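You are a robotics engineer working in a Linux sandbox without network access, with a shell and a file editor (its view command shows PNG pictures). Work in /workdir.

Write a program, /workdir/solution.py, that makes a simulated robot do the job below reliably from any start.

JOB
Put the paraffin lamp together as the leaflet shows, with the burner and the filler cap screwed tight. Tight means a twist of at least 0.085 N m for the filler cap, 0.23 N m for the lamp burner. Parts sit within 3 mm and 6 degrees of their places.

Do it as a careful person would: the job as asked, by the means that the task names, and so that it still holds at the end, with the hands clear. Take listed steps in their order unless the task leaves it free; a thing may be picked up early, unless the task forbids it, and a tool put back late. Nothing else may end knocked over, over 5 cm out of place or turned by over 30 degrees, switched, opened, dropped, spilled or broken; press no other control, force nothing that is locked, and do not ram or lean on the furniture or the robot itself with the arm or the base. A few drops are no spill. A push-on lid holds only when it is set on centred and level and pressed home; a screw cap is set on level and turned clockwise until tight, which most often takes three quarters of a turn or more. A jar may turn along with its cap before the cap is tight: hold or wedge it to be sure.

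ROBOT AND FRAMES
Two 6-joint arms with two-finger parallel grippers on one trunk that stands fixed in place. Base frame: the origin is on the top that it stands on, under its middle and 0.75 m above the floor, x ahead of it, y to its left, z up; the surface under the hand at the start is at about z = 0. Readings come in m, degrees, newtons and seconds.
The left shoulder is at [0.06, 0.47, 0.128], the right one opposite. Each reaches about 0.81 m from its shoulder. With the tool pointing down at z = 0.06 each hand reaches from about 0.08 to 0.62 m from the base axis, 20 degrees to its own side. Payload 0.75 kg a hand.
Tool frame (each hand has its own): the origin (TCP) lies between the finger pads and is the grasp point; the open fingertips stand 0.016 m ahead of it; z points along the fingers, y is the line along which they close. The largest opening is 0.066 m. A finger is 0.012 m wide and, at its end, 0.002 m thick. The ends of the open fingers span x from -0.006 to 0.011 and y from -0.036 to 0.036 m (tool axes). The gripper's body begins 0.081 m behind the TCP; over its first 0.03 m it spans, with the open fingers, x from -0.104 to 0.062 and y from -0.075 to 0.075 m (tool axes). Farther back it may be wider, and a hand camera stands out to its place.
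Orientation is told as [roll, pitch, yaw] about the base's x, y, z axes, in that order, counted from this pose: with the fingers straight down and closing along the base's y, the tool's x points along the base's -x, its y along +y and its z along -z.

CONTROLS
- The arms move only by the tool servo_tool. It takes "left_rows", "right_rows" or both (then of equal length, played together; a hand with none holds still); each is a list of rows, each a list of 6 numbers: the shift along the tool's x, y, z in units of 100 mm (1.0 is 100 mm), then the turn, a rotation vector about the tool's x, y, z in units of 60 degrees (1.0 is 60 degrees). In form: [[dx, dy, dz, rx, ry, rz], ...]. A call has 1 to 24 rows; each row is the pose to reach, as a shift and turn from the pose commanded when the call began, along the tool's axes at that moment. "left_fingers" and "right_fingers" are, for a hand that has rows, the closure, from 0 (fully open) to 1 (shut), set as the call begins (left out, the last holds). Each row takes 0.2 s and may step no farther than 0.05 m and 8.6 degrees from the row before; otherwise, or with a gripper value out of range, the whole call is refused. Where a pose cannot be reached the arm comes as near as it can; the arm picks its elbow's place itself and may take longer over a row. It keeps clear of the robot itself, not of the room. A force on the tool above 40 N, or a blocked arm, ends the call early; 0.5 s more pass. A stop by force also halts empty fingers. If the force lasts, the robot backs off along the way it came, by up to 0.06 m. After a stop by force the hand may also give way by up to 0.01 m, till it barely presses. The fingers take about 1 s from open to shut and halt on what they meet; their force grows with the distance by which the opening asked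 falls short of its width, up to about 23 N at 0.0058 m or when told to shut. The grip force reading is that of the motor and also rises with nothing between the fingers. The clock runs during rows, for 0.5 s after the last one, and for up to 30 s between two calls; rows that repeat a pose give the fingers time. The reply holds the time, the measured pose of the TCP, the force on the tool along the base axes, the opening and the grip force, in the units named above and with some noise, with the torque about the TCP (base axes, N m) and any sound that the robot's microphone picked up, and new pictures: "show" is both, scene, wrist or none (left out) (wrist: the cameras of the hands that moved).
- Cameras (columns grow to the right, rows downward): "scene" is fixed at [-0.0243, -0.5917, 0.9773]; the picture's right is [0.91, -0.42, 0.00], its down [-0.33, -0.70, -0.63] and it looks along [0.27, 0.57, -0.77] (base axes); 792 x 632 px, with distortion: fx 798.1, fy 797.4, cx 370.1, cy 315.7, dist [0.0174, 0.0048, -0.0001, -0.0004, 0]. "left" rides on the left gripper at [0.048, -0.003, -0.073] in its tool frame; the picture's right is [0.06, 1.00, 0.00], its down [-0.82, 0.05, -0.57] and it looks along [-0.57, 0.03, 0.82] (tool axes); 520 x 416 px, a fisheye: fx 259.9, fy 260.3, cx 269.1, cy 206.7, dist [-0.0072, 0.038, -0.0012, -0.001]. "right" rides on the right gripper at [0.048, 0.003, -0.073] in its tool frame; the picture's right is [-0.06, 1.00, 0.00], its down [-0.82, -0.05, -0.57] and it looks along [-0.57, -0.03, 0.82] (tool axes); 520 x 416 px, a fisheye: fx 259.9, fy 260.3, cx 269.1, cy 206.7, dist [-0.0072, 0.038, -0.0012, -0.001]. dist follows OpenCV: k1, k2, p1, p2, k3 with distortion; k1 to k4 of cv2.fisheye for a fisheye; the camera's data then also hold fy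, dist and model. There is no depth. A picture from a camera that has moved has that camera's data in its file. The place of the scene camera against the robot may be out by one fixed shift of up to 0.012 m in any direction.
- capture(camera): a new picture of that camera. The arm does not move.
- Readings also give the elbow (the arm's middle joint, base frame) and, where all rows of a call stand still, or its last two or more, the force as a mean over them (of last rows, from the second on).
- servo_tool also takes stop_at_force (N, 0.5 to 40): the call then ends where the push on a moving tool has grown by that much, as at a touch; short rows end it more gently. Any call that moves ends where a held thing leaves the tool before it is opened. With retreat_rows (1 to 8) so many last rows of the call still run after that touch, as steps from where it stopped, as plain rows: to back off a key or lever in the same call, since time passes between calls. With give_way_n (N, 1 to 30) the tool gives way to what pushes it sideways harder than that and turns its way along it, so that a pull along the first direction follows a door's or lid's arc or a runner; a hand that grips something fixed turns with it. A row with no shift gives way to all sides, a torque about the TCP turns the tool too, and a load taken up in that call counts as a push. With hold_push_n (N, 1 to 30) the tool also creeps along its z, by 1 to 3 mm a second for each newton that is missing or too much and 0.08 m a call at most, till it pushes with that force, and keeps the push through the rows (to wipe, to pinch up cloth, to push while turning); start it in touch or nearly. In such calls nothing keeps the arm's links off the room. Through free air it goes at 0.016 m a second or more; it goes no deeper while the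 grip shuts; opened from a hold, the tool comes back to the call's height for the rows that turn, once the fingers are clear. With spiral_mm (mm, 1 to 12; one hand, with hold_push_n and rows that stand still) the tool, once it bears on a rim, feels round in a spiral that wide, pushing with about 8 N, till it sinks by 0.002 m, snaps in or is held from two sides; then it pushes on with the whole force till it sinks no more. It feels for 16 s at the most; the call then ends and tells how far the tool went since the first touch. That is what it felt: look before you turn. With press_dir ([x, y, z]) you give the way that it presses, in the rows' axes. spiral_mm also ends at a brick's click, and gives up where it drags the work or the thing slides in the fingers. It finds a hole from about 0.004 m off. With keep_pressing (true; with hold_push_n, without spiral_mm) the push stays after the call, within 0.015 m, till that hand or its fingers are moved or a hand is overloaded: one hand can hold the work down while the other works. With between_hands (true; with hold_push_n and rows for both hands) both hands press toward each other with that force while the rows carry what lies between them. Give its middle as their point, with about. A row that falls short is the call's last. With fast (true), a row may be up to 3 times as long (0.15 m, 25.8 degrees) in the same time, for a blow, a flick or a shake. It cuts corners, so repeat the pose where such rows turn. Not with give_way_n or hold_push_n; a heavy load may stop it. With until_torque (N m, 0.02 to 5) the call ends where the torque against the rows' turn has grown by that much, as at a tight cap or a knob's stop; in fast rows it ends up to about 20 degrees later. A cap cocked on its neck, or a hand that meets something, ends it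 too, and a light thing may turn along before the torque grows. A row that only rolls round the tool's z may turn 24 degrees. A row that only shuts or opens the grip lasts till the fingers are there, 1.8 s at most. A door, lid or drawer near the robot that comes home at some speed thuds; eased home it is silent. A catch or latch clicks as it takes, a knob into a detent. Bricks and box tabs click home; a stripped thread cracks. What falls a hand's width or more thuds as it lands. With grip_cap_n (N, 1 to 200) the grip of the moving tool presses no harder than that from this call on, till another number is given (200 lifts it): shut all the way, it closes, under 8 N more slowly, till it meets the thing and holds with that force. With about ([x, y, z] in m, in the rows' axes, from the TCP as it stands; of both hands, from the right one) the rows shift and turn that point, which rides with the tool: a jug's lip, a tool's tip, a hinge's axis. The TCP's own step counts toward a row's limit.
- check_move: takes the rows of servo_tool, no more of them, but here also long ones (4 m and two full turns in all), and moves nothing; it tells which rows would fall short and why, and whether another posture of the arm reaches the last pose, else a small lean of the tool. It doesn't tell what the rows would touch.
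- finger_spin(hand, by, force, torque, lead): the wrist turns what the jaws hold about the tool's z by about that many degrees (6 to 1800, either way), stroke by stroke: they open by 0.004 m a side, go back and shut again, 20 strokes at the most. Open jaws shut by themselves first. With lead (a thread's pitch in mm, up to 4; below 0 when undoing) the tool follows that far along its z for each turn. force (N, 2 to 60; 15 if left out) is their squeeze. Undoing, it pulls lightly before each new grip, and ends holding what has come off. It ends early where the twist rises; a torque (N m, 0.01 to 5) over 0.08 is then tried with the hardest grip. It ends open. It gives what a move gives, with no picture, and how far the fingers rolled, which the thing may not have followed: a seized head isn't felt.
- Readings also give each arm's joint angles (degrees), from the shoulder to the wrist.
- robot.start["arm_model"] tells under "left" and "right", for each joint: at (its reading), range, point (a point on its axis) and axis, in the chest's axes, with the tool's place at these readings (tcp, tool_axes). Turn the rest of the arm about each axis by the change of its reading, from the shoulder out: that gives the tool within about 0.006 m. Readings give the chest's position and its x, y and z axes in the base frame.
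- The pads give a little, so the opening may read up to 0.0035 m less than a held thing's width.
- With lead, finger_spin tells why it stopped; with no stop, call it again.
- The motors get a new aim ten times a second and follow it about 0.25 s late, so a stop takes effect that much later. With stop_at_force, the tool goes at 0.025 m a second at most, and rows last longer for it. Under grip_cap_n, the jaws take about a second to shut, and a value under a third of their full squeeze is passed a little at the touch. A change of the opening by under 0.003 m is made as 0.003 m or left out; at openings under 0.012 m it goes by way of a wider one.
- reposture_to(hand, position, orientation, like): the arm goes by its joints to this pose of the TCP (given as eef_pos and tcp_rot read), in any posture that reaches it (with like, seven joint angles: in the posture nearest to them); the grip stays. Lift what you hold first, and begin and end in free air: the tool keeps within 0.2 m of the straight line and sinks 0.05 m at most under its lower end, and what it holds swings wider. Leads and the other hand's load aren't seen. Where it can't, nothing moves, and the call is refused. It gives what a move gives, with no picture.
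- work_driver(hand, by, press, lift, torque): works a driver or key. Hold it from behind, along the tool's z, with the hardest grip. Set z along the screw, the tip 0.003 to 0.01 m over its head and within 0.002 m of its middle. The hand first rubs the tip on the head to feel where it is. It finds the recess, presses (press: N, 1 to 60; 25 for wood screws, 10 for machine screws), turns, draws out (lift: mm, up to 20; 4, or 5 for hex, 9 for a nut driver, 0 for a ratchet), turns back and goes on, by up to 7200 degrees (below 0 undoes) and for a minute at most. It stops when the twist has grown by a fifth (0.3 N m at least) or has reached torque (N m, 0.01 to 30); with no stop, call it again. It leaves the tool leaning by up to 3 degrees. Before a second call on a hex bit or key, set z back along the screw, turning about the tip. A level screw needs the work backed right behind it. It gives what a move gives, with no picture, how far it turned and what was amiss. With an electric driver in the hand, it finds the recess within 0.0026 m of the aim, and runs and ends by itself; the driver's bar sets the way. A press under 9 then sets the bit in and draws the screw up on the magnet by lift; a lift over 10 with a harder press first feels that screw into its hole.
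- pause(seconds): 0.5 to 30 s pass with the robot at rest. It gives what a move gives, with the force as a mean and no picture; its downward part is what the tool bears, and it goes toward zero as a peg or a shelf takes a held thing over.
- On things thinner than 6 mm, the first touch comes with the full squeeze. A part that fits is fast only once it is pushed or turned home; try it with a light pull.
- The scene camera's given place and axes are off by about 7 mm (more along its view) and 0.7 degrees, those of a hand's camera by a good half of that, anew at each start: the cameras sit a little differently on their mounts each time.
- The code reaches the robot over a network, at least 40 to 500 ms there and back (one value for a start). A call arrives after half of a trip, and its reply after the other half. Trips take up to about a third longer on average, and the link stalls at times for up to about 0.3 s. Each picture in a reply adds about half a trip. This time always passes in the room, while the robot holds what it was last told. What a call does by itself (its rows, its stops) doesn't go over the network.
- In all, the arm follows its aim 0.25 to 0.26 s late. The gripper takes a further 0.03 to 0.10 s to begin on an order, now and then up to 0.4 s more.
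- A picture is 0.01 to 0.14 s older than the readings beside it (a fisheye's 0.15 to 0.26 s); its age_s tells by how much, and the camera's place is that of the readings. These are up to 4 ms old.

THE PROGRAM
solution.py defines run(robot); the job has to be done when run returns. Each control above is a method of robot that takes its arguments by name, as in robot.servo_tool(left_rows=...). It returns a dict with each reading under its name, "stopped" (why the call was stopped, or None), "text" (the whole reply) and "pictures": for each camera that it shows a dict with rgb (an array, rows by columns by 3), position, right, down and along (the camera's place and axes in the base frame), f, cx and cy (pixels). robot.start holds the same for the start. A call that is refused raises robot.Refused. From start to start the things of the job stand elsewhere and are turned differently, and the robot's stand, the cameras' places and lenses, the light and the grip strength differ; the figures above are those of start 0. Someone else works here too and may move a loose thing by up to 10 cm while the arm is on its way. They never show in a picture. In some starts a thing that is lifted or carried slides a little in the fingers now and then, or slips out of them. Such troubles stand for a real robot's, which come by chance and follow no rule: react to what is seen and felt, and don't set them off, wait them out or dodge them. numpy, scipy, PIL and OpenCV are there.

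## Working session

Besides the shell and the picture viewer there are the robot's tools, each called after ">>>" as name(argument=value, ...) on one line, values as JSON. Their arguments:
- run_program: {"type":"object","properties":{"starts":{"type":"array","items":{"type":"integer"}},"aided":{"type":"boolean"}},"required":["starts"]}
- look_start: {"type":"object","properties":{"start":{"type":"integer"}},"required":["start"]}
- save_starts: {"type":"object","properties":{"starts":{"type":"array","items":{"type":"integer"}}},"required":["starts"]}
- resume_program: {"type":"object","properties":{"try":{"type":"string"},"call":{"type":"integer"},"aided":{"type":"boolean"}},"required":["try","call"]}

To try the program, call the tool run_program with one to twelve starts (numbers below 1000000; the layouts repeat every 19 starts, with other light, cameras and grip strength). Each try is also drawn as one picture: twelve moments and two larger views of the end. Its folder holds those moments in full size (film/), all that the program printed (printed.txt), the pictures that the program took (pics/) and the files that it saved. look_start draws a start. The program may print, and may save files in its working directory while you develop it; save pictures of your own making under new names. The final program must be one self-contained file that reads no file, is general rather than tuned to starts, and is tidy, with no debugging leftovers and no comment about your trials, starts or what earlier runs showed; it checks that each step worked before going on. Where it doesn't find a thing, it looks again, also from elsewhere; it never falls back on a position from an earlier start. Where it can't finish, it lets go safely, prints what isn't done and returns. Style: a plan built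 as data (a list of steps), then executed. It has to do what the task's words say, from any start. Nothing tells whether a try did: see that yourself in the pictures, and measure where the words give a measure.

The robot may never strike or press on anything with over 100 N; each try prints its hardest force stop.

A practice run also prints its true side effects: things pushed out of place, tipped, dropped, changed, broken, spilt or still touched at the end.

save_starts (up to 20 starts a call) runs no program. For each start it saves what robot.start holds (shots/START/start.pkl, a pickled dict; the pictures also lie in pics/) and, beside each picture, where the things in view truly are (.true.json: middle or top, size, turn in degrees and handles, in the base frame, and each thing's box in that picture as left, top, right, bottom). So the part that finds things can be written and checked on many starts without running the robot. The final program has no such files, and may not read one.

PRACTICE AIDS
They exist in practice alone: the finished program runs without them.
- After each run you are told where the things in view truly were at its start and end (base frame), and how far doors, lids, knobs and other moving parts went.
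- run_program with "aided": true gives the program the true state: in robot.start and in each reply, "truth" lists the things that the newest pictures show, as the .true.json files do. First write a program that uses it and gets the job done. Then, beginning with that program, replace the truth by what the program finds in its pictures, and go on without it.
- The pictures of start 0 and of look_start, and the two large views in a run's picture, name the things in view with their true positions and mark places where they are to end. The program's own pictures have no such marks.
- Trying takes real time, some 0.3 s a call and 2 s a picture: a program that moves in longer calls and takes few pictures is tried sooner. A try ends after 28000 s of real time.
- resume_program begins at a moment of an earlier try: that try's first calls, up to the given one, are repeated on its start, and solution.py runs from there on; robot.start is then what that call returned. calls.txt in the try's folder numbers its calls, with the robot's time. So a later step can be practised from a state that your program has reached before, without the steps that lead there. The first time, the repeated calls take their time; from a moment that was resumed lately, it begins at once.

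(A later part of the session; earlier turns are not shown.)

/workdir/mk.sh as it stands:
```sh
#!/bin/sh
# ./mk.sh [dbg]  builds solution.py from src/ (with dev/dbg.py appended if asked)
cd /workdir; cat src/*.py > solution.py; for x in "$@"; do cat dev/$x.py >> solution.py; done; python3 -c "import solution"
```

```bash
cd /workdir && cat src/50_find.py
```

```text
# ---------------------------------------------------------------- finding things

def find_board(views):
    """The board's rough pose: where its rectangle best covers the green of the pictures."""
    X = grid((-0.1, -0.7, BOARD_TOP), 0.01, (100, 150, 1))[:, :, 0]
    green, count = 0, 1e-3
    for view in views:
        rgb, seen = sample(view.rgb, view.project(X)), view.sees(X.reshape(-1, 3), []).reshape(X.shape[:2])
        green, count = green + seen * np.clip(np.log(rgb[..., 1] / rgb[..., 0]) / 0.15 - 0.3, -1, 1), count + seen
    around, best = grid((-0.45, -0.45, BOARD_TOP / 2), 0.01, (91, 91, 1)).reshape(-1, 3), []
    for turn in np.arange(-90, 90, 3) * DEG:
        away = BOARD[0].distance(around @ rz(turn)).reshape(91, 91)
        match = cv2.filter2D(green / count, -1, np.where(away < 0, 1.0, -1.0 * (away < 0.04)), borderType=0)
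        best.append((match.max(), Pose(X.reshape(-1, 3)[match.argmax()] * [1, 1, 0], rz(turn))))
    return max(best, key=lambda found: found[0])[1]


def ground(board, X):
    """The height of what lies under these points: board or table."""
    return BOARD_TOP * (BOARD[0].distance(board.pose.local(X * [1, 1, 0] + EZ * BOARD_TOP / 2)) < 0)


def set_down(body, R, over, board):
    """The body's pose with these axes, resting with its middle over a point."""
    pose = Pose(over - R @ body.middle, R)
    X = pose(body.points)
    return pose.shifted(EZ * (ground(board, X) - X[:, 2]).max())


def resting(body, board, shift):
    """How a loose body may differ from its pose: freely along the ground, and in tilt at the board's edge."""
    pose = body.pose
    level = np.ptp(ground(board, pose(body.points))) == 0 and pose(body.points)[:, 2].min() < BOARD_TOP + 3 * MM
    tilt = np.clip(angle(pose.z, EZ * np.sign(pose.z[2] + 1e-9)) / DEG, 0.5, 2.5) if level else 2 * shift
    return spread([shift, shift, 0.5 if level else shift / 2], [tilt, tilt, 2.5 * shift], pose.R @ body.middle)


def ramp(value, low, high):
    return np.float32(np.clip((value - low) / (high - low), 0, 1))


def tint_maps(view, board):
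    """For each tint and pixel, a vote from 1 where it shows the tint to -1 where it shows table or board."""
    X = grid((-0.23, -0.45, BOARD_TOP / 2), 0.02, (24, 46, 1)).reshape(-1, 3)
    away, X = BOARD[0].distance(X), board.pose(X)
    seen, tones = view.sees(X, []), np.diff(np.log(view.rgb))
    zones = seen & (away < 0), seen & (away > 0.02)
    if min(zone.sum() for zone in zones) < 25:
        return None
    green, wood = (np.median(sample(tones, view.project(X[zone])[None])[0], 0) for zone in zones)
    span = max(green[0] - wood[0], 0.1)
    pale = (green[0] - tones[..., 0]) / span
    blue = tones[..., 1] - green[1] + np.clip(green[1] - wood[1], 0.1 * span, 0.7 * span) * pale
    over = view.mask(placed([board]))
    inside, outside = ndi.binary_erosion(over, iterations=4), ~ndi.binary_dilation(over, iterations=4)
    odd = np.maximum(inside * pale, outside * (1 - pale))
    grey, warm = (blue + 0.2 * odd) * ramp(blue, -0.07, -0.03) * ramp(blue, 0.25, 0.21), ramp(pale, 0.6, 0.9)
    plain = ramp(np.abs(blue), 0.1, 0.04) * ramp(odd, 0.45, 0.2)
    maps = {"blue": ramp(blue, 0.18, 0.22), "white": ramp(grey, 0.05, 0.09), "glass": ramp(grey, 0.03, 0.07),
            "brass": np.maximum(ramp(blue, -0.07, -0.11), 0.6 * warm * ramp(odd, 0.5, 0.8) * ramp(blue, 0.04, 0))}
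    maps = {tint: np.float16(match - (1 - match) * (0.2 + 0.8 * plain)).ravel() for tint, match in maps.items()}
    return {**maps, "dark": maps["white"], "plain": plain > 0.8}


def colours(view, maps, body, others):
    """The votes of the pixels on which the body should show."""
    X, tints = body.probes
    X = body.pose(X)
    seen, at = view.sees(X, placed({body, *others})), view.index(X)
    return np.concatenate([maps[tint][at[seen & (tints == tint)]] for tint in set(tints)], dtype=float)


class Clutter:
    """Whatever else lies on the table, as low columns up to the first height that a picture sees through."""

    CORNER, CELL, SHAPE = np.array([-0.06, -0.7, 0.005]), 0.01, (90, 140, 9)

    def __init__(self, heights):
        solid = np.arange(30) < heights[..., None]
        solid[0, 0, 0] = True
        self.table = (ndi.distance_transform_edt(~solid) - ndi.distance_transform_edt(solid)) * self.CELL

    def distance(self, X):
        return ndi.map_coordinates(self.table, ((X - self.CORNER) / self.CELL).T, order=1, mode="nearest")


class Evidence:
    """What some pictures tell about the space over the table."""

    CORNER, CELL, SHAPE = np.array([-0.06, -0.52, 0.0025]), 5 * MM, (164, 228, 30)
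    SURE = 3.5

    def __init__(self, views, board, known):
        self.board, self.known = board, []
        self.tints = {view: maps for view in views for maps in [tint_maps(view, board)] if maps}
        self.open = {view: np.ones(view.size[::-1], bool) for view in self.tints}
        self.places = grid(self.CORNER, self.CELL, self.SHAPE[:2] + (1,)).reshape(-1, 3)
        self.cells = {view: np.array([view.index(self.places + EZ * self.CELL * k) for k in range(self.SHAPE[2])])
                      for view in self.tints}
        self.on_board = ground(board, self.places).reshape(self.SHAPE[:2]) > 0
        for view in self.tints:
            self.cover(view, view.screens)
        for body in known:
            self.explain(body)

    def cover(self, view, solids):
        self.open[view] &= ~ndi.binary_dilation(view.mask(solids), iterations=3)
        self.open[view][0, 0] = False

    def explain(self, body):
        self.known.append(body)
        for view in self.tints:
            self.cover(view, placed([body]))

    def volume(self, tint):
        """The mean vote for a tint in each cell, layer by layer and with a margin."""
        total, count = 0, np.float32(1)
        for view, at in self.cells.items():
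            free = self.open[view].ravel()
            total, count = total + (np.float32(self.tints[view][tint]) * free)[at], count + free[at]
        return np.pad((total / count).reshape(-1, *self.SHAPE[:2]), ((0, 1), (50, 50), (50, 50)))

    def clutter(self):
        X, through, blocked = grid(Clutter.CORNER, Clutter.CELL, Clutter.SHAPE), 0, 0
        for view, maps in self.tints.items():
            at, plain = view.index(X), ndi.binary_opening(maps["plain"], iterations=3)
            through = through + (plain & self.open[view]).ravel()[at]
            blocked = blocked + (~plain & self.open[view]).ravel()[at]
        return Clutter(ndi.grey_opening(np.cumprod(through == 0, 2).sum(2) * (blocked[..., 0] > 1), 5))

    def fills(self, body, R, volumes):
        """For each place on the ground, how well the body with these axes fills its tints and no more."""
        X, tints = body.probes
        X = (X - body.middle) @ R.T
        floor = ((body.points - body.middle) @ R[2]).min()
        outer = X[ConvexHull(X[:, :2]).vertices]
        probes = [(tint, x, 1 / len(X)) for tint, x in zip(tints, X)]
        probes += [(body.solids[0].tint, x + 12 * MM * unit(x * [1, 1, 0]), -1 / len(outer)) for x in outer]
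        maps = np.zeros((2,) + self.SHAPE[:2], np.float32)
        for level in (0, 1):
            for tint, x, weight in probes:
                i, j, k = np.rint((x + EZ * (level * BOARD_TOP - floor - self.CORNER[2])) / self.CELL).astype(int)
                maps[level] += weight * volumes[tint][np.clip(k, 0, self.SHAPE[2]),
                                                      50 + i:50 + i + self.SHAPE[0], 50 + j:50 + j + self.SHAPE[1]]
        return np.where(self.on_board, maps[1], maps[0])

    def rims(self, body, R):
        """For each place on the ground, how well a circle shows where the standing body's top rim would be."""
        X = body.points @ R.T
        radius = norm(X[X[:, 2] > X[:, 2].max() - MM, :2]).max() / (self.CELL / 2)
        ring = grid((-36, -36), 1, (73, 73)) @ [1, 1j]
        ring = np.exp(-(np.abs(ring) - radius + 0.3) ** 2 + 2j * np.angle(ring)) / (11 * radius)
        plane = grid(self.CORNER * [1, 1, 0], self.CELL / 2, (2 * self.SHAPE[0], 2 * self.SHAPE[1], 1))[:, :, 0]
        maps = []
        for height in np.ptp(X[:, 2]) + np.array([0, BOARD_TOP]):
            total, count = 0, 1.0
            for view in self.tints:
                uv, seen = view.project(plane + EZ * height), self.open[view].ravel()[view.index(plane + EZ * height)]
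                gx, gy = np.gradient(sample(np.log(view.rgb) @ View.TONES.T, uv), axis=(0, 1))
                edge = np.square(gx + 1j * gy).sum(-1) * seen
                edge = edge / (np.abs(edge) + 0.015 ** 2)
                circle = cv2.filter2D(edge.real, -1, ring.real) + cv2.filter2D(edge.imag, -1, ring.imag)
                total, count = total + ndi.maximum_filter(circle, 2)[::2, ::2], count + seen[::2, ::2]
            maps.append(total / np.maximum(count, 4))
        return np.where(self.on_board, maps[1], maps[0])

    def peaks(self, scores):
        at = np.flatnonzero((scores == ndi.maximum_filter(scores, 7)) & (scores > max(0.1, scores.max() / 2)))
        return at[np.argsort(-scores.flat[at])][:5]

    def by_colour(self, body):
        """Poses at which the colours suggest the body, in one of the ways that it can rest."""
        volumes = {tint: self.volume(tint) for tint in {solid.tint for solid in body.solids}}
        for tilt in body.tilts:
            step = 360 if tilt % 180 == 0 and body.round else 15
            turns = [rz(heading * DEG) @ ry(tilt * DEG) for heading in range(0, 360, step)]
            maps = np.array([self.fills(body, R, volumes) for R in turns])
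            for rank, at in enumerate(self.peaks(maps.max(0))):
                R, place = turns[maps.reshape(len(turns), -1)[:, at].argmax()], self.places[at]
                around = (body.points - body.middle) @ R.T * [1, 1, 0]
                off = ground(self.board, place + around + 8 * MM * unit(around)) == 0
                changes = [np.zeros(3)]
                if tilt % 180:
                    changes += [EZ * turn for turn in range(0, 360, 180 if rank else 30)[1:]]
                elif 0.3 < off.mean() < 1:
                    changes += [np.cross(EZ, unit(around[off].mean(0))) * lean for lean in (18, 40)]
                for change in changes:
                    yield set_down(body, exp(change * DEG) @ R, place, self.board)

    def by_rim(self, body):
        for R in (ry(tilt * DEG) for tilt in body.tilts if tilt % 180 == 0 and body.round):
            for at in self.peaks(self.rims(body, R)):
                yield set_down(body, R, self.places[at], self.board)

    def by_fall(self, body):
        """Poses around its seat at which a body that was let go over the font may be perched."""
        for way in map(rz, np.arange(0, 360, 45) * DEG) if body.parent else ():
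            yield Pose(body.pose.p + way @ [10 * MM, 0, 16 * MM], way @ ry(10 * DEG))

    def test(self, body, pose, shift):
        """Fit the body from this pose; returns how sure its edges, colours and footing make it, and where it ends."""
        trial, belief = body.at(pose), Belief()
        belief.reset(trial, resting(trial, self.board, shift))
        support = belief.fit(list(self.tints), trial, self.known, 0)
        if not support or np.mean(gaps(trial.pose(body.probes[0]), placed(self.known)) < 0) > 0.1:
            return 0, pose
        match = np.concatenate([[0]] + [colours(view, maps, trial, self.known) for view, maps in self.tints.items()])
        X = trial.pose(body.points)
        afloat = min(X[:, 2].min(), gaps(X, placed([self.board, *self.known])).min()) / (6 * MM)
        sure = (support - 0.18) * np.sqrt(belief.length) * np.clip(match.mean() + 0.5, 0, 1)
        return sure / (1 + afloat ** 4), trial.state

    def find(self, body):
        """How sure the body's likeliest pose is, and that pose."""
        def ranked(trials):
            return sorted(trials, key=lambda trial: -trial[0])

        shift = np.clip(body.solids[0].size / MM / 13, 4, 15)
        trials = [self.test(body, body.pose, 3) if body.state else (0, None)]
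        if trials[0][0] > 1.5 * self.SURE:
            return trials[0]
        guesses = [*self.by_colour(body), *self.by_fall(body)]
        trials = ranked(trials + [self.test(body, pose, shift) for pose in guesses])
        if trials[0][0] < 1.5 * self.SURE:
            trials = ranked(trials + [self.test(body, pose, 2 * shift) for pose in guesses]
                            + [self.test(body, pose, 4) for pose in self.by_rim(body)])
        again = [pose for _, pose in trials[:3] if pose]
        if again and abs(again[0].z[2]) > 0.8 and 180 in body.tilts:
            again.append(again[0] * Pose(2 * body.middle, DOWN))
        if again and not body.round:
            trials += [self.test(body, again[0] * Pose(EY * way), shift) for way in (-0.09, -0.045, 0.045, 0.09)]
        return ranked(trials + [self.test(body, pose, 3) for pose in again])[0]

    def turn(self, body):
        """Turn the body about its axis till its solids off the axis lie on their edges."""
        sides = Body("sides", [s for s in body.solids if norm(s.middle[:2]) > 0.01])
        axial = Body("rest", [s for s in body.solids if s not in sides.solids], body.pose)

        def merit(pose):
            sides.state = pose
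            outlines = [Outline(view, sides, self.known + [axial]) for view in self.tints]
            return sum(o.merit(o.uv[None], 0)[0] - 0.15 * len(o.X) for o in outlines if len(o.locate(Belief())))

        if sides.solids:
            turns = np.arange(0, 360, 4) * DEG
            body.state = max((body.pose * Pose(R=rz(turn)) for turn in turns), key=merit)
            body.state = self.test(body, body.state, 1)[1]

    def assign(self, wanted):
        """Place the wanted bodies, the surest first; those that aren't found are left without a pose."""
        found = {body: self.find(body) for body in wanted}
        while found and max(sure for sure, _ in found.values()) > self.SURE:
            body = max(found, key=lambda candidate: found[candidate][0])
            body.state, body.parent = found.pop(body)[1], None
            self.turn(body)
            self.explain(body)
            for other, (sure, pose) in found.items():
                if sure > self.SURE and self.test(other, pose, 1)[0] < 0.7 * sure:
                    found[other] = self.find(other)
        if 0 < len(found) < len(wanted):
            return self.assign(list(found))
        for body in found:
            body.state = body.parent = None
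```

```bash
cd /workdir && cat src/70_room.py src/80_planner.py
```

```text
# ---------------------------------------------------------------- keeping clear

@cache
def body_points():
    return np.vstack([solid.surface(16 * MM) for solid in PALM]), LINKS[0].surface(25 * MM)


def travel(a, b):
    """About how far the hand moves between two postures."""
    return np.abs(b - a) @ [0.45, 0.45, 0.4, 0.15, 0.2, 0.08]


class Space:
    """What one arm must keep clear of."""

    def __init__(self, arm, solids, clutter, floor=0.0):
        self.arm, self.solids, self.clutter, self.floor = arm, solids, clutter, floor
        self.middles = np.array([pose(solid.middle) for solid, pose in solids])
        self.reaches = np.square([solid.size + 45 * MM for solid, _ in solids])

    def clearance(self, q, opening, load=np.zeros((0, 3))):
        """The room left between the arm with its load (points on the tool) and the solids, and the clutter."""
        chain, (palm, forearm), near = self.arm.true_chain(q), body_points(), np.vstack([fingers_at(opening), load])
        lower, upper = link_solids(*chain)[len(PALM):][:2]
        X = np.vstack([chain[0](near), chain[0](palm), lower[1](forearm)])
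        spare = np.repeat([0, 8 * MM, 12 * MM], [len(near), len(palm), len(forearm)])
        close = np.square(X).sum(1) - 2 * self.middles @ X.T < (self.reaches - np.square(self.middles).sum(1))[:, None]
        room = min((X[:, 2] - spare).min() - self.floor, gaps(X[:-len(forearm):2], [upper]).min() - 8 * MM, 33 * MM)
        for (solid, pose), some in zip(self.solids, close):
            if some.any():
                room = min(room, (solid.distance(pose.local(X[some])) - spare[some]).min())
        low = X[X[:, 2] < 0.12]
        return np.array([room, self.clutter.distance(low).min() if self.clutter and len(low) else 1])

    def route(self, goal, opening, load):
        """Joint readings that lead to the goal with room to spare, from two trees that grow toward each other."""
        ends, random = np.array([self.arm.q, goal]), np.random.default_rng(0)
        tight = np.array([self.clearance(q, opening, load) for q in ends]) - 1.5 * MM
        if tight[1, 0] < -1.5 * MM:
            raise Trouble(f"no room there for the {self.arm.side} arm")

        def advance(a, b):
            for q in np.linspace(a, b, int(travel(a, b) / 0.02) + 2)[1:]:
                need = np.minimum((tight + 0.08 * travel(ends, q)[:, None]).min(0), [25 * MM, 10 * MM])
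                if np.any(self.clearance(q, opening, load) < need):
                    return a
                a = q
            return b

        def shortened(path):
            for _ in range(50 * (len(path) > 2)):
                i, j = np.sort(random.choice(len(path) - 1, 2, replace=False))
                a, b = (path[k] + random.choice([k > i, random.uniform()]) * (path[k + 1] - path[k]) for k in (i, j))
                if advance(a, b) is b:
                    path = [*path[:i + 1], a, b, *path[j + 1:]]
            return [b for a, b in pairwise(path) if travel(a, b) > 1e-6]

        if advance(ends[0], goal) is goal:
            return [goal]
        trees = [[end] for end in ends[:, None]]
        for count in range(2500):
            grown, other = trees[count % 2], trees[1 - count % 2]
            around = grown[random.integers(len(grown))][-1]
            aim = np.clip(random.normal(around, random.uniform(5, 45) * DEG), LOW, HIGH)
            for tree in (grown, other):
                path = tree[travel(np.array([path[-1] for path in tree]), aim).argmin()]
                aim = advance(path[-1], aim)
                if travel(path[-1], aim) == 0:
                    break
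                tree.append(np.vstack([path, aim]))
            if travel(grown[-1][-1], other[-1][-1]) == 0:
                return shortened([*trees[0][-1], *trees[1][-1][-2::-1]])
        raise Trouble(f"no free way for the {self.arm.side} arm")


# ---------------------------------------------------------------- the room

Station = namedtuple("Station", "place heading lean")
PARK = Station((0.26, 0.5, 0.31), 0, 0)
SURVEYS = [[PARK, Station((0.13, 0.21, 0.28), 0, -13), Station((0.3, 0.21, 0.29), 0, -4),
            Station((0.42, 0.2, 0.3), 0, 6)],
           [Station((0.33, 0.36, 0.3), -100, 5), Station((0.17, 0.12, 0.31), -35, 10),
            Station((0.4, 0.25, 0.3), -40, 15), Station((0.22, 0.2, 0.28), 70, 0)]]


class Room:
    """The robot, and what it believes about the things around it."""

    def __init__(self, robot):
        self.robot, self.belief, self.clutter = robot, Belief(), None
        self.arms = [Arm(robot, side, self.hear) for side in ("left", "right")]
        self.scene = Body("camera", [], camera_pose(robot.start["pictures"]["scene"]))
        self.belief.reset(self.scene, spread(7, 0.7))
        for arm in self.arms:
            self.belief.reset(arm, np.diag(arm.SPREAD ** 2))
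            self.belief.reset(arm.camera, spread([4, 3, 4.5], 0.35))
        self.board, self.leaflet = Body("board", BOARD), Part("leaflet", LEAFLET, (0,))
        self.holder = Body("holder", HOLDER, Pose(), self.board)
        self.lamp, self.parts = Part("font", FONT, (0,)), make_parts()
        self.fixtures = [(solid, Pose()) for solid in (*POST, HEAD)]
        self.fixtures += [(KEEP_OUT, Pose(arm.shoulder * [1, 1, 0])) for arm in self.arms]
        self.first_view = self.view(picture=robot.start["pictures"]["scene"])

    def hear(self, reply):
        for arm in self.arms:
            before = arm.q
            arm.take(reply)
            self.belief.fade(arm, np.exp(-norm(arm.q - before) / (60 * DEG)))

    def other(self, arm):
        return self.arms[arm is self.arms[0]]

    def things(self, *but):
        bodies = [self.board, self.holder, self.leaflet, self.lamp, *self.parts.values()] if self.board.state else []
        return [body for body in bodies if body.state and (body.parent or body).state is not None and body not in but]

    def space(self, arm, but=(), beside=None):
        """What is in this arm's way, with the other arm in each of some postures (or as it stands)."""
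        other = self.other(arm)
        solids = placed(self.things(arm.held, *but)) + self.fixtures
        for q in [other.q] if beside is None else beside:
            solids += other.solids(q)[:-2]
        return Space(arm, solids, self.clutter, 0.0 if self.clutter else 0.2)

    def go(self, arm, goal, width=None):
        """Move an arm to these joint readings, around whatever is in its way."""
        if goal is None:
            raise Trouble(f"out of the {arm.side} arm's reach")
        if np.abs(goal - arm.q).max() > 2 * DEG:
            load = arm.held.state(arm.held.points[::3]) if arm.held else np.zeros((0, 3))
            arm.follow(self.space(arm).route(goal, max(arm.opening, width or 0), load), width=width)
        elif width:
            arm.open(width)

    def visit(self, arm, station):
        axes = tool_axes(station.heading * arm.mirror[1] * DEG, station.lean * DEG)
        q = arm.solve(Pose(station.place * arm.mirror, axes))
        if q is not None and station is not PARK and self.space(arm).clearance(q, WIDEST)[0] < 20 * MM:
            raise Trouble("no room to look from there")
        self.go(arm, q, None if arm.held or arm.opening > WIDEST - 3 * MM else WIDEST)

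    def rise(self, arm):
        """Lift a hand that is down among the things, if there is room straight above."""
        if arm.pose.p[2] < 0.18:
            with suppress(Trouble):
                self.go(arm, arm.solve(arm.pose.shifted(EZ * (0.22 - arm.pose.p[2]))))

    def park(self):
        for arm in sorted(self.arms, key=lambda arm: -arm.pose.p[2]):
            self.visit(arm, PARK)

    def view(self, arm=None, picture=None):
        """A new picture from an arm's camera, or else the scene's."""
        name = arm.side if arm else "scene"
        view = View(picture or self.robot.capture(camera=name)["pictures"][name], arm.camera if arm else self.scene)
        if arm and arm.opening > WIDEST - 3 * MM and not self.clutter:
            self.belief.fit([view], arm.fingers(), least=0.55)
        solids = [(solid, Pose()) for solid in POST]
        for each in self.arms:
            solids += each.solids()[:len(FINGERS)] + each.solids()[len(FINGERS) + len(PALM) * (each is arm):]
        view.screen(solids)
        return view

    def fit(self, views, body, least=0.3):
        return self.belief.fit(views, body, self.things(), least)

    def survey(self, stations):
        """Pictures from the scene camera and from both hands, each camera placed by the board's edges."""
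        views = [self.view()]
        if not self.board.state:
            self.board.state = find_board(views + [self.first_view])
            self.belief.reset(self.board, spread([20, 20, 0.2], [0.02, 0.02, 2]))
            views.append(self.first_view)
        self.fit(views, self.board)
        for arm in self.arms:
            for station in stations:
                try:
                    self.visit(arm, station)
                except Trouble:
                    continue
                views.append(self.view(arm))
                self.fit(views[-1:], self.board)
                views[-1].freeze()
            self.visit(arm, PARK)
        for view in views:
            view.freeze()
            belief = Belief()
            belief.reset(view.camera, spread(3, 0.2))
            belief.fit([view], self.board, self.things())
            view.fields.clear()
        return views

    def locate(self):
        """Find the font, the leaflet and the parts, from further places if one is missing.

        A part that was left on the font counts as still there unless it shows elsewhere.
        """
        self.park()
        views, parts = [], list(self.parts.values())
        seated = {part: part.state for part in parts if part.parent}
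        for stations in SURVEYS:
            views += self.survey(stations)
            evidence = Evidence(views, self.board, [self.holder])
            evidence.assign([self.leaflet])
            evidence.assign([self.lamp])
            if self.lamp.state:
                evidence.assign(parts)
                if all(part.state for part in parts):
                    break
        self.clutter = evidence.clutter()
        if not self.lamp.state:
            raise Trouble("the font is not in sight")
        for part in parts:
            if part.state:
                part.reverse(views, self.things(part))
            if part.state and part.pose.p[2] > 0.11:
                part.state, part.parent = self.lamp.pose.inv() * part.pose, self.lamp
            elif not part.state and part in seated:
                part.state, part.parent = seated[part], self.lamp
        for body in self.things(self.board, self.holder, self.leaflet):
            self.belief.reset(body, resting(body, self.board, 3))

    def update(self, body):
        """Look for a body that may have been moved, from where the cameras are."""
        views = [self.view(arm) for arm in (None, *self.arms)]
        sure, pose = Evidence(views, self.board, [self.holder]).find(body)
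        if sure > Evidence.SURE and norm(pose.p - body.pose.p) > 8 * MM:
            body.state = pose

    def check(self, view):
        """Make sure that no thing has left the place where this picture should show it."""
        maps = tint_maps(view, self.board)
        for body in self.things(self.board, self.holder, self.leaflet) if maps else ():
            match = colours(view, maps, body, self.things())
            if not body.parent and len(match) > 15 and match.mean() < -0.6:
                trial, belief = body.at(body.pose), Belief()
                belief.reset(trial, resting(trial, self.board, 4))
                if (belief.fit([view], trial, self.things(body), 0) or 1) < 0.35:
                    raise Trouble(f"the {body.name} has moved")


# ---------------------------------------------------------------- choosing how to carry a part

Carry = namedtuple("Carry", "part arm grip taking leaving start end")
NO_WAY = np.inf, None
LOOK_BACK, LIFT = 90 * MM, 40 * MM


def strain(q):
    """How awkward a posture is; infinite beyond the joints' limits."""
    room = np.minimum(q - LOW, HIGH - q)
    if room.min() < 0:
        return np.inf
    return np.square(np.maximum(1 - room / (15 * DEG), 0)).sum() + 0.15 * abs(q[3]) + 0.05 * abs(q[5])


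def cheapest(options, refine):
    """The cheapest (cost, result) that `refine` makes of some options, each led by a bound on its cost."""
    best = NO_WAY
    for option in sorted(options, key=lambda option: option[0]):
        if option[0] >= best[0]:
            break
        best = min(best, refine(*option), key=lambda result: result[0])
    return best


class Site:
    """A pose at which a part is taken or left, after or before a straight lift."""

    def __init__(self, planner, pose, lift=LIFT):
        part, self.spaces, self.tried = planner.part, planner.spaces, planner.tried
        self.pose, self.lift = pose, lift
        self.spokes = [(solid, part.pose) for solid in part.solids if not isinstance(solid, Lathe)]
        self.turns = [Pose(R=rz(np.arctan2(pose.R[2, 1], pose.R[2, 0]) + turn * DEG)) for turn in range(0, 360, 15)]
        self.options, self.holds = cache(self.options), {}

    def ways(self, tool):
        return [tool, tool.shifted(EZ * self.lift), *(backed(tool, way) for way in (LOOK_BACK, 45 * MM, 15 * MM))]

    def options(self, arm, grip):
        """The tool's poses with this grip that the arm seems to reach, each with a bound on its cost."""
        options = []
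        for turn in self.turns:
            tool = self.pose * turn * grip.tool
            cost, worst = 0.5 * (angle(tool.z, -EZ) / (45 * DEG)) ** 2, 0
            cost += sum(norm(tool.p - old.p) < 20 * MM and np.abs(tool.R - old.R).max() < 0.4 for old in self.tried)
            for pose in self.ways(tool)[:3]:
                q = arm.solve_read(pose.shifted(-arm.state[6:9])) if tool.z[2] < 0.1 and worst < np.inf else None
                worst = np.inf if q is None else max(worst, strain(q - arm.state[:6]))
            if worst < np.inf:
                options.append((cost + worst, tool))
        return options

    def bound(self, arm, grip):
        options = [self.holds[arm, grip]] if (arm, grip) in self.holds else self.options(arm, grip)
        return min((cost for cost, _ in options), default=np.inf)

    def hold(self, arm, grip):
        """The cheapest of those poses that is clear of everything."""
        opening = grip.width + PLAY

        def refine(cost, tool):
            if gaps(tool(fingers_at(opening)), self.spokes).min() < 4 * MM:
                return NO_WAY
            rooms = []
            for pose in self.ways(tool):
                q = arm.solve(pose)
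                if q is None:
                    return NO_WAY
                rooms.append(self.spaces[arm].clearance(q, opening))
                if rooms[-1][0] < (4 if rooms[1:] else 2) * MM:
                    return NO_WAY
            room, clutter = np.min(rooms[1:], 0)
            cramped = max(1 - rooms[0][0] / (7 * MM), 0) + max(1 - room / (14 * MM), 0)
            return cost + 2 * cramped + 60 * max(5 * MM - clutter, 0), tool

        if (arm, grip) not in self.holds:
            self.holds[arm, grip] = cheapest(self.options(arm, grip), refine)
        return self.holds[arm, grip]


class Planner:
    """Finds the hand and the grip that bring a part to its seat, if need be by way of rests on the table.

    It prefers other poses of the tool than those already tried.
    """

    DETOUR = 2.5

    def __init__(self, room, part, tried=()):
        self.room, self.part, self.tried = room, part, tried
        self.spaces = {arm: room.space(arm, but=[part], beside=[]) for arm in room.arms}
        self.carry = cache(self.carry)

    def carry(self, start, end):
        def refine(_, arm, grip):
            cost, taking = start.hold(arm, grip)
            more, leaving = end.hold(arm, grip) if taking else NO_WAY
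            return cost + more + grip.cost, Carry(self.part, arm, grip, taking, leaving, start, end)

        options = [(start.bound(arm, grip), arm, grip) for arm, grip in product(self.room.arms, self.part.grips)]
        return cheapest([(cost + end.bound(arm, grip) + grip.cost, arm, grip)
                         for cost, arm, grip in options if cost < np.inf], refine)

    def spots(self, radius):
        """Roomy places on level ground, well apart from each other."""
        room, X = self.room, grid((0.12, -0.3, 0.03), 0.02, (20, 36, 1)).reshape(-1, 3)
        solids = placed(room.things(room.board, self.part)) + room.fixtures
        free = np.min([gaps(X + EZ * up, solids) for up in (0, 0.05)] + [room.clutter.distance(X)], 0) - radius
        inside = np.min(np.array([0.15, 0.37]) - np.abs(room.board.pose.local(X)[:, :2]), 1)
        merit = np.where((np.abs(inside) > radius + 10 * MM) & (free > 15 * MM),
                         np.minimum(free, 0.06) - 0.1 * norm(X[:, :2] - [0.28, 0.05]), -1)
        spots = []
        while merit.max() > -1 and len(spots) < 8:
            spots.append(X[merit.argmax()])
            merit[norm(X - spots[-1]) < 0.09] = -1
        return spots

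    def rests(self, tilts):
        part, sites = self.part, []
        for tilt in tilts:
            spots = self.spots(norm(((part.points - part.middle) @ ry(tilt * DEG).T)[:, :2]).max())
            turns = [rz(heading * DEG) @ ry(tilt * DEG) for heading in range(0, 360, 30 if tilt % 180 else 360)]
            sites += [Site(self, set_down(part, R, spot, self.room.board)) for spot in spots for R in turns]
        return sites

    def toward(self, start, seat):
        """The cost of the best way to the seat, and its first carry."""
        best, upright = self.carry(start, seat), self.rests([0])
        lying = self.rests([tilt for tilt in self.part.tilts if tilt % 180][:1])
        upturned = self.rests([180] * int(start.pose.z[2] < -0.5))
        for detours in (product(upright), product(lying), product(lying, upright), product(upturned, lying)):
            for rests in detours:
                cost = self.DETOUR * sum(2 - rest.pose.z[2] for rest in rests)
                if best[0] < cost + 2.5:
                    break
                for a, b in pairwise([start, *rests, seat]):
                    cost += self.carry(a, b)[0] if cost < best[0] else np.inf
                if cost < best[0]:
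                    best = cost, self.carry(start, rests[0])[1]
        return best

    def aside(self):
        """The cost of the best carry to a roomy place, upright or as the part lies, and that carry."""
        start, lies = Site(self, self.part.pose), angle(self.part.pose.z, EZ) / DEG
        sites = self.rests({0, min(self.part.tilts, key=lambda tilt: abs(tilt - lies))})
        options = [(1 - site.pose.z[2], site) for site in sites if norm(site.pose.p - start.pose.p) > 0.07]
        return cheapest(options, lambda cost, site: (cost + self.carry(start, site)[0], self.carry(start, site)[1]))

    def rest_for(self, arm, grip, origin):
        """The carry that leaves a part that is already held: upright, where it was taken, or lying."""
        def refine(cost, site):
            more, leaving = site.hold(arm, grip)
            return cost + more, Carry(self.part, arm, grip, None, leaving, None, site)

        options = [(2 - 2 * site.pose.z[2], site) for site in self.rests(self.part.tilts)]
        cost, carry = cheapest(options + [(1, Site(self, origin))], refine)
        if cost == np.inf:
            raise Trouble(f"no place to leave the {self.part.name}")
        return carry


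def vantage(room, arm, worker, postures, target, anew):
    """Joint readings from which an arm sees the target from the side while the worker takes these postures.

    It should look across the worker's line of sight or, if asked anew, across its own present one.
    """
    space, mount = room.space(arm, beside=postures), arm.camera.state
    blinds = [pair for q in postures[:2] for pair in worker.solids(q)]
    sight = target - (arm.camera.pose if anew else worker.tool(postures[1]) * worker.camera.state).p
    across = unit(sight * [1, 1, 0])
    probes = target + 15 * MM * np.vstack([np.eye(3), -np.eye(3)])

    def refine(cost, tool):
        q, eye = arm.solve(tool), tool(mount.p)
        if q is None or np.any(space.clearance(q, WIDEST) < [22 * MM, 10 * MM]):
            return NO_WAY
        rays = unit(probes - eye)
        hidden = [solid.hit(pose.local(eye), rays @ pose.R) < norm(probes - eye) for solid, pose in blinds]
        return cost + 3 * np.any(hidden, 0).mean(), q

    options = []
    for heading, lean, distance in product(np.arange(0, 360, 12) * DEG, (12, 27, 42), (0.2, 0.23, 0.27, 0.32)):
        R = tool_axes(heading, lean * DEG)
        tool = Pose(target - R @ (mount.p + mount.z * distance), R)
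        q = arm.solve_read(tool)
        if q is not None:
            cost = strain(q) / 2 + travel(arm.q, q) / 4 + 12 * distance - lean / 60
            options.append((cost + 1.5 * (rz(heading)[:, 0] @ across) ** 2, tool))
    return cheapest(options, refine)[1]
```

```bash
cd /workdir && ./mk.sh && cp solution.py old/sol_047_clean.py && grep -n -i -E "truth|dbg|pickle|open\(|imwrite|debug" solution.py | grep -v "def open\|\.open("
```

```text
(no output)
```

>>> run_program(starts=[304,305,306,307,308,309,310,311,312])

```text
start 304: the program ran to its end; ended at 1212 s after 691 calls; force stops 0; side effects: none; picture: runs/047_start304/film.png
truly, at the start (base frame, m): round wick middle [0.223, 0.332, 0.039], turned 4.0 degrees; flame spreader middle [0.381, -0.257, 0.03], turned 115.0 degrees; shade ring middle [0.426, -0.089, 0.026], turned 64.0 degrees; lamp chimney middle [0.145, 0.314, 0.067], turned -162.0 degrees; opal lamp shade middle [0.38, 0.36, 0.052], turned -90.0 degrees; filler cap middle [0.224, 0.424, 0.019], turned 106.0 degrees; lamp burner middle [0.252, -0.054, 0.037], turned -79.0 degrees; khaki shorts middle [0.341, -0.424, 0.034], its own corners (two of the hem, then the upper outer ends) [[0.351, -0.378, 0.001], [0.222, -0.387, 0.001], [0.223, -0.491, 0.006], [0.371, -0.517, 0.002]], the middle of its top edge [0.265, -0.444, 0.001], 18% lying open; lamp font middle [0.29, 0.09, 0.095], turned -90.0 degrees; lamp board middle [0.32, 0.09, 0.012], turned -90.0 degrees; paraffin lamp leaflet middle [0.621, 0.318, 0.133], turned -87.0 degrees
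truly, at the end (base frame, m): shade ring middle [0.289, 0.091, 0.168], turned 107.0 degrees; lamp chimney middle [0.289, 0.091, 0.221], turned -153.0 degrees; opal lamp shade middle [0.289, 0.09, 0.213], turned -127.0 degrees; filler cap middle [0.288, 0.039, 0.128], turned 61.0 degrees; lamp burner middle [0.288, 0.091, 0.145], turned -78.0 degrees; khaki shorts middle [0.341, -0.424, 0.034], its own corners (two of the hem, then the upper outer ends) [[0.351, -0.378, 0.001], [0.222, -0.387, 0.001], [0.223, -0.491, 0.006], [0.371, -0.517, 0.002]], the middle of its top edge [0.265, -0.444, 0.001], 18% lying open
filler cap: tight at 0.14 N m after 720 degrees
filler cap: in place within 0.8 mm and 0.3 degrees
wick: in place within 0.3 mm and 1.6 degrees
burner: tight at 0.35 N m after 751 degrees
burner: in place within 0.4 mm and 0.5 degrees
flame spreader: in place within 0.9 mm and 0.8 degrees
shade ring: in place within 0.5 mm and 0.7 degrees
chimney: in place within 1.2 mm and 0.3 degrees
shade: in place within 1.4 mm and 0.6 degrees
The lamp is put together.

start 305: the program ran to its end; ended at 1516 s after 817 calls; force stops 0; side effects: none; picture: runs/047_start305/film.png
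truly, at the start (base frame, m): round wick middle [0.146, -0.045, 0.027], turned -167.0 degrees; flame spreader middle [0.48, -0.053, 0.018], turned 56.0 degrees; shade ring middle [0.465, -0.179, 0.026], turned 178.0 degrees; lamp chimney middle [0.432, 0.154, 0.079], turned -156.0 degrees; opal lamp shade middle [0.348, 0.399, 0.052], turned 161.0 degrees; filler cap middle [0.254, 0.237, 0.019], turned 165.0 degrees; lamp burner middle [0.313, -0.266, 0.037], turned -163.0 degrees; lamp font middle [0.29, 0.04, 0.095], turned -90.0 degrees; lamp board middle [0.32, 0.04, 0.012], turned -90.0 degrees; paraffin lamp leaflet middle [0.612, 0.324, 0.133], turned -89.0 degrees; khaki shorts middle [0.341, -0.473, 0.034], its own corners (two of the hem, then the upper outer ends) [[0.351, -0.428, 0.001], [0.222, -0.437, 0.001], [0.223, -0.541, 0.006], [0.371, -0.567, 0.002]], the middle of its top edge [0.265, -0.494, 0.001], 18% lying open
truly, at the end (base frame, m): shade ring middle [0.288, 0.042, 0.168], turned -116.0 degrees; lamp chimney middle [0.288, 0.043, 0.221], turned -180.0 degrees; opal lamp shade middle [0.289, 0.042, 0.213], turned 84.0 degrees; filler cap middle [0.287, -0.01, 0.128], turned 123.0 degrees; lamp burner middle [0.288, 0.043, 0.145], turned -140.0 degrees; khaki shorts middle [0.341, -0.473, 0.034], its own corners (two of the hem, then the upper outer ends) [[0.351, -0.428, 0.001], [0.222, -0.437, 0.001], [0.223, -0.541, 0.006], [0.371, -0.567, 0.002]], the middle of its top edge [0.265, -0.494, 0.001], 18% lying open; paraffin lamp leaflet middle [0.612, 0.324, 0.133], turned -89.0 degrees
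filler cap: tight at 0.31 N m after 755 degrees
filler cap: in place within 0.5 mm and 0.2 degrees
wick: in place within 0.4 mm and 1.2 degrees
burner: the burner has moved
burner: tight at 0.57 N m after 751 degrees
burner: in place within 0.2 mm and 0.8 degrees
flame spreader: in place within 0.6 mm and 0.6 degrees
shade ring: in place within 0.7 mm and 0.5 degrees
chimney: in place within 1.3 mm and 0.4 degrees
shade: in place within 1.3 mm and 0.3 degrees
The lamp is put together.

start 306: the program ran to its end; ended at 1425 s after 761 calls; force stops 0; side effects: none; picture: runs/047_start306/film.png
truly, at the start (base frame, m): round wick middle [0.417, -0.01, 0.039], turned -39.0 degrees; flame spreader middle [0.395, -0.119, 0.03], turned 178.0 degrees; shade ring middle [0.373, -0.26, 0.026], turned 14.0 degrees; lamp chimney middle [0.063, 0.114, 0.026], turned 108.0 degrees; opal lamp shade middle [0.38, 0.31, 0.052], turned -90.0 degrees; filler cap middle [0.155, 0.279, 0.007], turned 23.0 degrees; lamp burner middle [0.15, 0.184, 0.032], turned 143.0 degrees; lamp font middle [0.29, 0.04, 0.095], turned -90.0 degrees; lamp board middle [0.32, 0.04, 0.012], turned -90.0 degrees; paraffin lamp leaflet middle [0.617, 0.305, 0.133], turned -87.0 degrees
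truly, at the end (base frame, m): round wick middle [0.288, 0.043, 0.147], turned -37.0 degrees; flame spreader middle [0.288, 0.042, 0.175], turned -160.0 degrees; shade ring middle [0.289, 0.042, 0.168], turned 79.0 degrees; lamp chimney middle [0.289, 0.043, 0.221], turned 100.0 degrees; opal lamp shade middle [0.287, 0.043, 0.213], turned 44.0 degrees; filler cap middle [0.288, -0.009, 0.128], turned -45.0 degrees; lamp burner middle [0.288, 0.043, 0.145], turned -133.0 degrees; khaki shorts middle [0.341, -0.473, 0.034], its own corners (two of the hem, then the upper outer ends) [[0.351, -0.428, 0.001], [0.222, -0.437, 0.001], [0.223, -0.541, 0.006], [0.371, -0.567, 0.002]], the middle of its top edge [0.265, -0.494, 0.001], 18% lying open
filler cap: tight at 0.12 N m after 727 degrees
filler cap: in place within 0.5 mm and 0.4 degrees
wick: in place within 0.6 mm and 1.0 degrees
burner: tight at 0.40 N m after 744 degrees
burner: in place within 0.5 mm and 0.6 degrees
flame spreader: in place within 0.8 mm and 0.5 degrees
shade ring: in place within 0.4 mm and 0.8 degrees
chimney: in place within 1.2 mm and 0.7 degrees
shade: the shade isn't where it should be
shade: in place within 1.1 mm and 0.2 degrees
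The lamp is put together.

start 307: the program ran to its end; ended at 1545 s after 759 calls; force stops 0; side effects: none; picture: runs/047_start307/film.png
truly, at the start (base frame, m): round wick middle [0.135, 0.317, 0.015], turned 90.0 degrees; flame spreader middle [0.371, -0.125, 0.03], turned -91.0 degrees; shade ring middle [0.395, -0.26, 0.026], turned -168.0 degrees; lamp chimney middle [0.211, 0.176, 0.079], turned -135.0 degrees; opal lamp shade middle [0.363, 0.318, 0.052], turned 119.0 degrees; filler cap middle [0.403, 0.142, 0.019], turned 42.0 degrees; lamp burner middle [0.49, -0.08, 0.032], turned -170.0 degrees; lamp font middle [0.29, 0.04, 0.095], turned -90.0 degrees; lamp board middle [0.32, 0.04, 0.012], turned -90.0 degrees; paraffin lamp leaflet middle [0.619, 0.288, 0.133], turned -88.0 degrees
truly, at the end (base frame, m): shade ring middle [0.289, 0.041, 0.168], turned -106.0 degrees; lamp chimney middle [0.289, 0.042, 0.221], turned -140.0 degrees; opal lamp shade middle [0.289, 0.04, 0.213], turned 82.0 degrees; filler cap middle [0.288, -0.01, 0.128], turned 41.0 degrees; lamp burner middle [0.289, 0.042, 0.145], turned -154.0 degrees; khaki shorts middle [0.341, -0.473, 0.034], its own corners (two of the hem, then the upper outer ends) [[0.351, -0.428, 0.001], [0.222, -0.437, 0.001], [0.223, -0.541, 0.006], [0.371, -0.567, 0.002]], the middle of its top edge [0.265, -0.494, 0.001], 18% lying open
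filler cap: tight at 0.11 N m after 790 degrees
filler cap: in place within 0.7 mm and 0.5 degrees
wick: in place within 1.2 mm and 1.1 degrees
burner: tight at 0.39 N m after 744 degrees
burner: in place within 0.6 mm and 0.6 degrees
flame spreader: in place within 1.0 mm and 0.2 degrees
shade ring: in place within 0.6 mm and 0.8 degrees
chimney: in place within 2.2 mm and 1.0 degrees
shade: in place within 1.2 mm and 0.1 degrees
The lamp is put together.

start 308: the program ran to its end; ended at 1721 s after 833 calls; force stops 0; side effects: none; picture: runs/047_start308/film.png
truly, at the start (base frame, m): round wick middle [0.452, -0.006, 0.039], turned -179.0 degrees; flame spreader middle [0.149, -0.049, 0.018], turned -169.0 degrees; shade ring middle [0.43, -0.202, 0.026], turned -40.0 degrees; lamp chimney middle [0.209, 0.37, 0.079], turned 45.0 degrees; opal lamp shade middle [0.347, 0.33, 0.052], turned 103.0 degrees; filler cap middle [0.128, 0.233, 0.007], turned -43.0 degrees; lamp burner middle [0.259, -0.11, 0.037], turned -90.0 degrees; lamp font middle [0.29, 0.04, 0.095], turned -90.0 degrees; lamp board middle [0.32, 0.04, 0.012], turned -90.0 degrees; paraffin lamp leaflet middle [0.622, 0.276, 0.133], turned -81.0 degrees
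truly, at the end (base frame, m): shade ring middle [0.29, 0.042, 0.168], turned 32.0 degrees; lamp chimney middle [0.288, 0.041, 0.221], turned 11.0 degrees; opal lamp shade middle [0.29, 0.04, 0.213], turned 49.0 degrees; filler cap middle [0.288, -0.01, 0.128], turned 15.0 degrees; lamp burner middle [0.288, 0.042, 0.145], turned -91.0 degrees; khaki shorts middle [0.341, -0.473, 0.034], its own corners (two of the hem, then the upper outer ends) [[0.351, -0.428, 0.001], [0.222, -0.437, 0.001], [0.223, -0.541, 0.006], [0.371, -0.567, 0.002]], the middle of its top edge [0.265, -0.494, 0.001], 18% lying open
filler cap: the filler cap has moved
filler cap: something is in the left hand's way
filler cap: tight at 0.21 N m after 730 degrees
filler cap: in place within 0.4 mm and 0.2 degrees
wick: in place within 1.0 mm and 1.1 degrees
burner: tight at 0.33 N m after 731 degrees
burner: in place within 0.5 mm and 0.6 degrees
flame spreader: in place within 0.4 mm and 0.7 degrees
shade ring: in place within 0.8 mm and 0.7 degrees
chimney: in place within 0.7 mm and 0.2 degrees
shade: in place within 2.4 mm and 0.3 degrees
The lamp is put together.

start 309: the program ran to its end; ended at 1507 s after 748 calls; force stops 0; side effects: none; picture: runs/047_start309/film.png
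truly, at the start (base frame, m): round wick middle [0.22, 0.358, 0.039], turned 59.0 degrees; flame spreader middle [0.431, -0.139, 0.03], turned -174.0 degrees; shade ring middle [0.389, -0.294, 0.026], turned -177.0 degrees; lamp chimney middle [0.601, 0.009, 0.026], turned -88.0 degrees; opal lamp shade middle [0.38, 0.31, 0.052], turned -90.0 degrees; filler cap middle [0.206, 0.305, 0.019], turned -109.0 degrees; lamp burner middle [0.154, -0.269, 0.033], turned -139.0 degrees; lamp font middle [0.29, 0.04, 0.095], turned -90.0 degrees; lamp board middle [0.32, 0.04, 0.012], turned -90.0 degrees; paraffin lamp leaflet middle [0.622, 0.28, 0.133], turned -90.0 degrees
truly, at the end (base frame, m): shade ring middle [0.288, 0.042, 0.168], turned -107.0 degrees; lamp chimney middle [0.289, 0.042, 0.221], turned -64.0 degrees; opal lamp shade middle [0.29, 0.041, 0.213], turned -142.0 degrees; filler cap middle [0.287, -0.01, 0.128], turned -96.0 degrees; lamp burner middle [0.289, 0.042, 0.145], turned 132.0 degrees; khaki shorts middle [0.341, -0.473, 0.034], its own corners (two of the hem, then the upper outer ends) [[0.351, -0.428, 0.001], [0.222, -0.437, 0.001], [0.223, -0.541, 0.006], [0.371, -0.567, 0.002]], the middle of its top edge [0.265, -0.494, 0.001], 18% lying open
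filler cap: tight at 0.23 N m after 750 degrees
filler cap: in place within 0.7 mm and 0.2 degrees
wick: in place within 0.9 mm and 1.3 degrees
burner: tight at 0.38 N m after 724 degrees
burner: in place within 0.6 mm and 0.5 degrees
flame spreader: in place within 1.0 mm and 0.3 degrees
shade ring: in place within 1.2 mm and 0.3 degrees
chimney: in place within 0.8 mm and 0.2 degrees
shade: in place within 1.6 mm and 0.2 degrees
The lamp is put together.

start 310: the program ran to its end; ended at 1460 s after 741 calls; force stops 0; side effects: none; picture: runs/047_start310/film.png
truly, at the start (base frame, m): round wick middle [0.195, 0.222, 0.039], turned -3.0 degrees; flame spreader middle [0.255, -0.086, 0.03], turned -86.0 degrees; shade ring middle [0.418, -0.249, 0.026], turned -20.0 degrees; lamp chimney middle [0.422, 0.167, 0.079], turned 104.0 degrees; opal lamp shade middle [0.302, 0.388, 0.052], turned -89.0 degrees; filler cap middle [0.141, 0.042, 0.007], turned -113.0 degrees; lamp burner middle [0.426, -0.093, 0.037], turned -109.0 degrees; lamp font middle [0.29, 0.04, 0.095], turned -90.0 degrees; lamp board middle [0.32, 0.04, 0.012], turned -90.0 degrees; paraffin lamp leaflet middle [0.617, 0.287, 0.133], turned -98.0 degrees
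truly, at the end (base frame, m): flame spreader middle [0.289, 0.041, 0.175], turned -61.0 degrees; shade ring middle [0.289, 0.041, 0.168], turned 62.0 degrees; lamp chimney middle [0.289, 0.04, 0.221], turned 79.0 degrees; opal lamp shade middle [0.289, 0.041, 0.213], turned -133.0 degrees; filler cap middle [0.288, -0.011, 0.128], turned -117.0 degrees; lamp burner middle [0.288, 0.041, 0.145], turned -98.0 degrees; khaki shorts middle [0.341, -0.473, 0.034], its own corners (two of the hem, then the upper outer ends) [[0.351, -0.428, 0.001], [0.222, -0.437, 0.001], [0.223, -0.541, 0.006], [0.371, -0.567, 0.002]], the middle of its top edge [0.265, -0.494, 0.001], 18% lying open
filler cap: tight at 0.20 N m after 750 degrees
filler cap: in place within 0.4 mm and 0.5 degrees
wick: in place within 0.6 mm and 1.7 degrees
burner: tight at 0.40 N m after 744 degrees
burner: in place within 0.4 mm and 0.6 degrees
flame spreader: in place within 1.0 mm and 0.8 degrees
shade ring: in place within 0.4 mm and 0.7 degrees
chimney: in place within 0.3 mm and 0.6 degrees
shade: in place within 1.4 mm and 0.6 degrees
The lamp is put together.

start 311: the program ran to its end; ended at 1634 s after 900 calls; force stops 0; side effects: none; picture: runs/047_start311/film.png
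truly, at the start (base frame, m): round wick middle [0.346, 0.184, 0.039], turned 115.0 degrees; flame spreader middle [0.073, 0.092, 0.012], turned 89.0 degrees; shade ring middle [0.447, -0.14, 0.026], turned 158.0 degrees; lamp chimney middle [0.432, 0.172, 0.079], turned -111.0 degrees; opal lamp shade middle [0.383, 0.401, 0.052], turned 72.0 degrees; filler cap middle [0.179, 0.018, 0.019], turned -163.0 degrees; lamp burner middle [0.196, -0.255, 0.037], turned -162.0 degrees; lamp font middle [0.29, 0.04, 0.095], turned -90.0 degrees; lamp board middle [0.32, 0.04, 0.012], turned -90.0 degrees; paraffin lamp leaflet middle [0.592, 0.279, 0.133], turned -91.0 degrees
truly, at the end (base frame, m): shade ring middle [0.287, 0.036, 0.168], turned -159.0 degrees; lamp chimney middle [0.287, 0.037, 0.221], turned -133.0 degrees; opal lamp shade middle [0.288, 0.035, 0.213], turned 49.0 degrees; filler cap middle [0.286, -0.016, 0.128], turned -149.0 degrees; lamp burner middle [0.288, 0.037, 0.145], turned -160.0 degrees; khaki shorts middle [0.341, -0.473, 0.034], its own corners (two of the hem, then the upper outer ends) [[0.351, -0.428, 0.001], [0.222, -0.437, 0.001], [0.223, -0.541, 0.006], [0.371, -0.567, 0.002]], the middle of its top edge [0.265, -0.494, 0.001], 18% lying open
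filler cap: tight at 0.35 N m after 777 degrees
filler cap: in place within 0.5 mm and 0.6 degrees
wick: in place within 1.4 mm and 1.3 degrees
burner: tight at 0.33 N m after 737 degrees
burner: in place within 0.8 mm and 0.4 degrees
flame spreader: in place within 0.7 mm and 0.8 degrees
shade ring: in place within 0.8 mm and 0.5 degrees
chimney: in place within 1.1 mm and 0.2 degrees
shade: in place within 1.5 mm and 0.4 degrees
The lamp is put together.

start 312: the program ran to its end; ended at 1466 s after 759 calls; force stops 0; side effects: none; picture: runs/047_start312/film.png
truly, at the start (base frame, m): round wick middle [0.191, 0.243, 0.039], turned 69.0 degrees; flame spreader middle [0.224, -0.27, 0.03], turned -42.0 degrees; shade ring middle [0.466, -0.267, 0.026], turned 142.0 degrees; lamp chimney middle [0.428, 0.112, 0.079], turned -139.0 degrees; opal lamp shade middle [0.353, 0.324, 0.052], turned -95.0 degrees; filler cap middle [0.256, 0.191, 0.019], turned -167.0 degrees; lamp burner middle [0.488, -0.09, 0.032], turned 22.0 degrees; lamp font middle [0.29, 0.04, 0.095], turned -90.0 degrees; lamp board middle [0.32, 0.04, 0.012], turned -90.0 degrees; paraffin lamp leaflet middle [0.627, 0.317, 0.133], turned -80.0 degrees
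truly, at the end (base frame, m): shade ring middle [0.288, 0.042, 0.168], turned -152.0 degrees; lamp chimney middle [0.288, 0.042, 0.221], turned -161.0 degrees; opal lamp shade middle [0.29, 0.042, 0.213], turned -155.0 degrees; filler cap middle [0.288, -0.009, 0.128], turned 172.0 degrees; lamp burner middle [0.289, 0.042, 0.145], turned 27.0 degrees; khaki shorts middle [0.341, -0.473, 0.034], its own corners (two of the hem, then the upper outer ends) [[0.351, -0.428, 0.001], [0.222, -0.437, 0.001], [0.223, -0.541, 0.006], [0.371, -0.567, 0.002]], the middle of its top edge [0.265, -0.494, 0.001], 18% lying open
filler cap: tight at 0.16 N m after 740 degrees
filler cap: in place within 1.3 mm and 0.2 degrees
wick: in place within 0.4 mm and 1.3 degrees
burner: tight at 0.42 N m after 737 degrees
burner: in place within 0.3 mm and 0.3 degrees
flame spreader: in place within 0.8 mm and 0.1 degrees
shade ring: in place within 0.9 mm and 0.4 degrees
chimney: in place within 0.6 mm and 0.4 degrees
shade: in place within 1.7 mm and 0.6 degrees
The lamp is put together.
```

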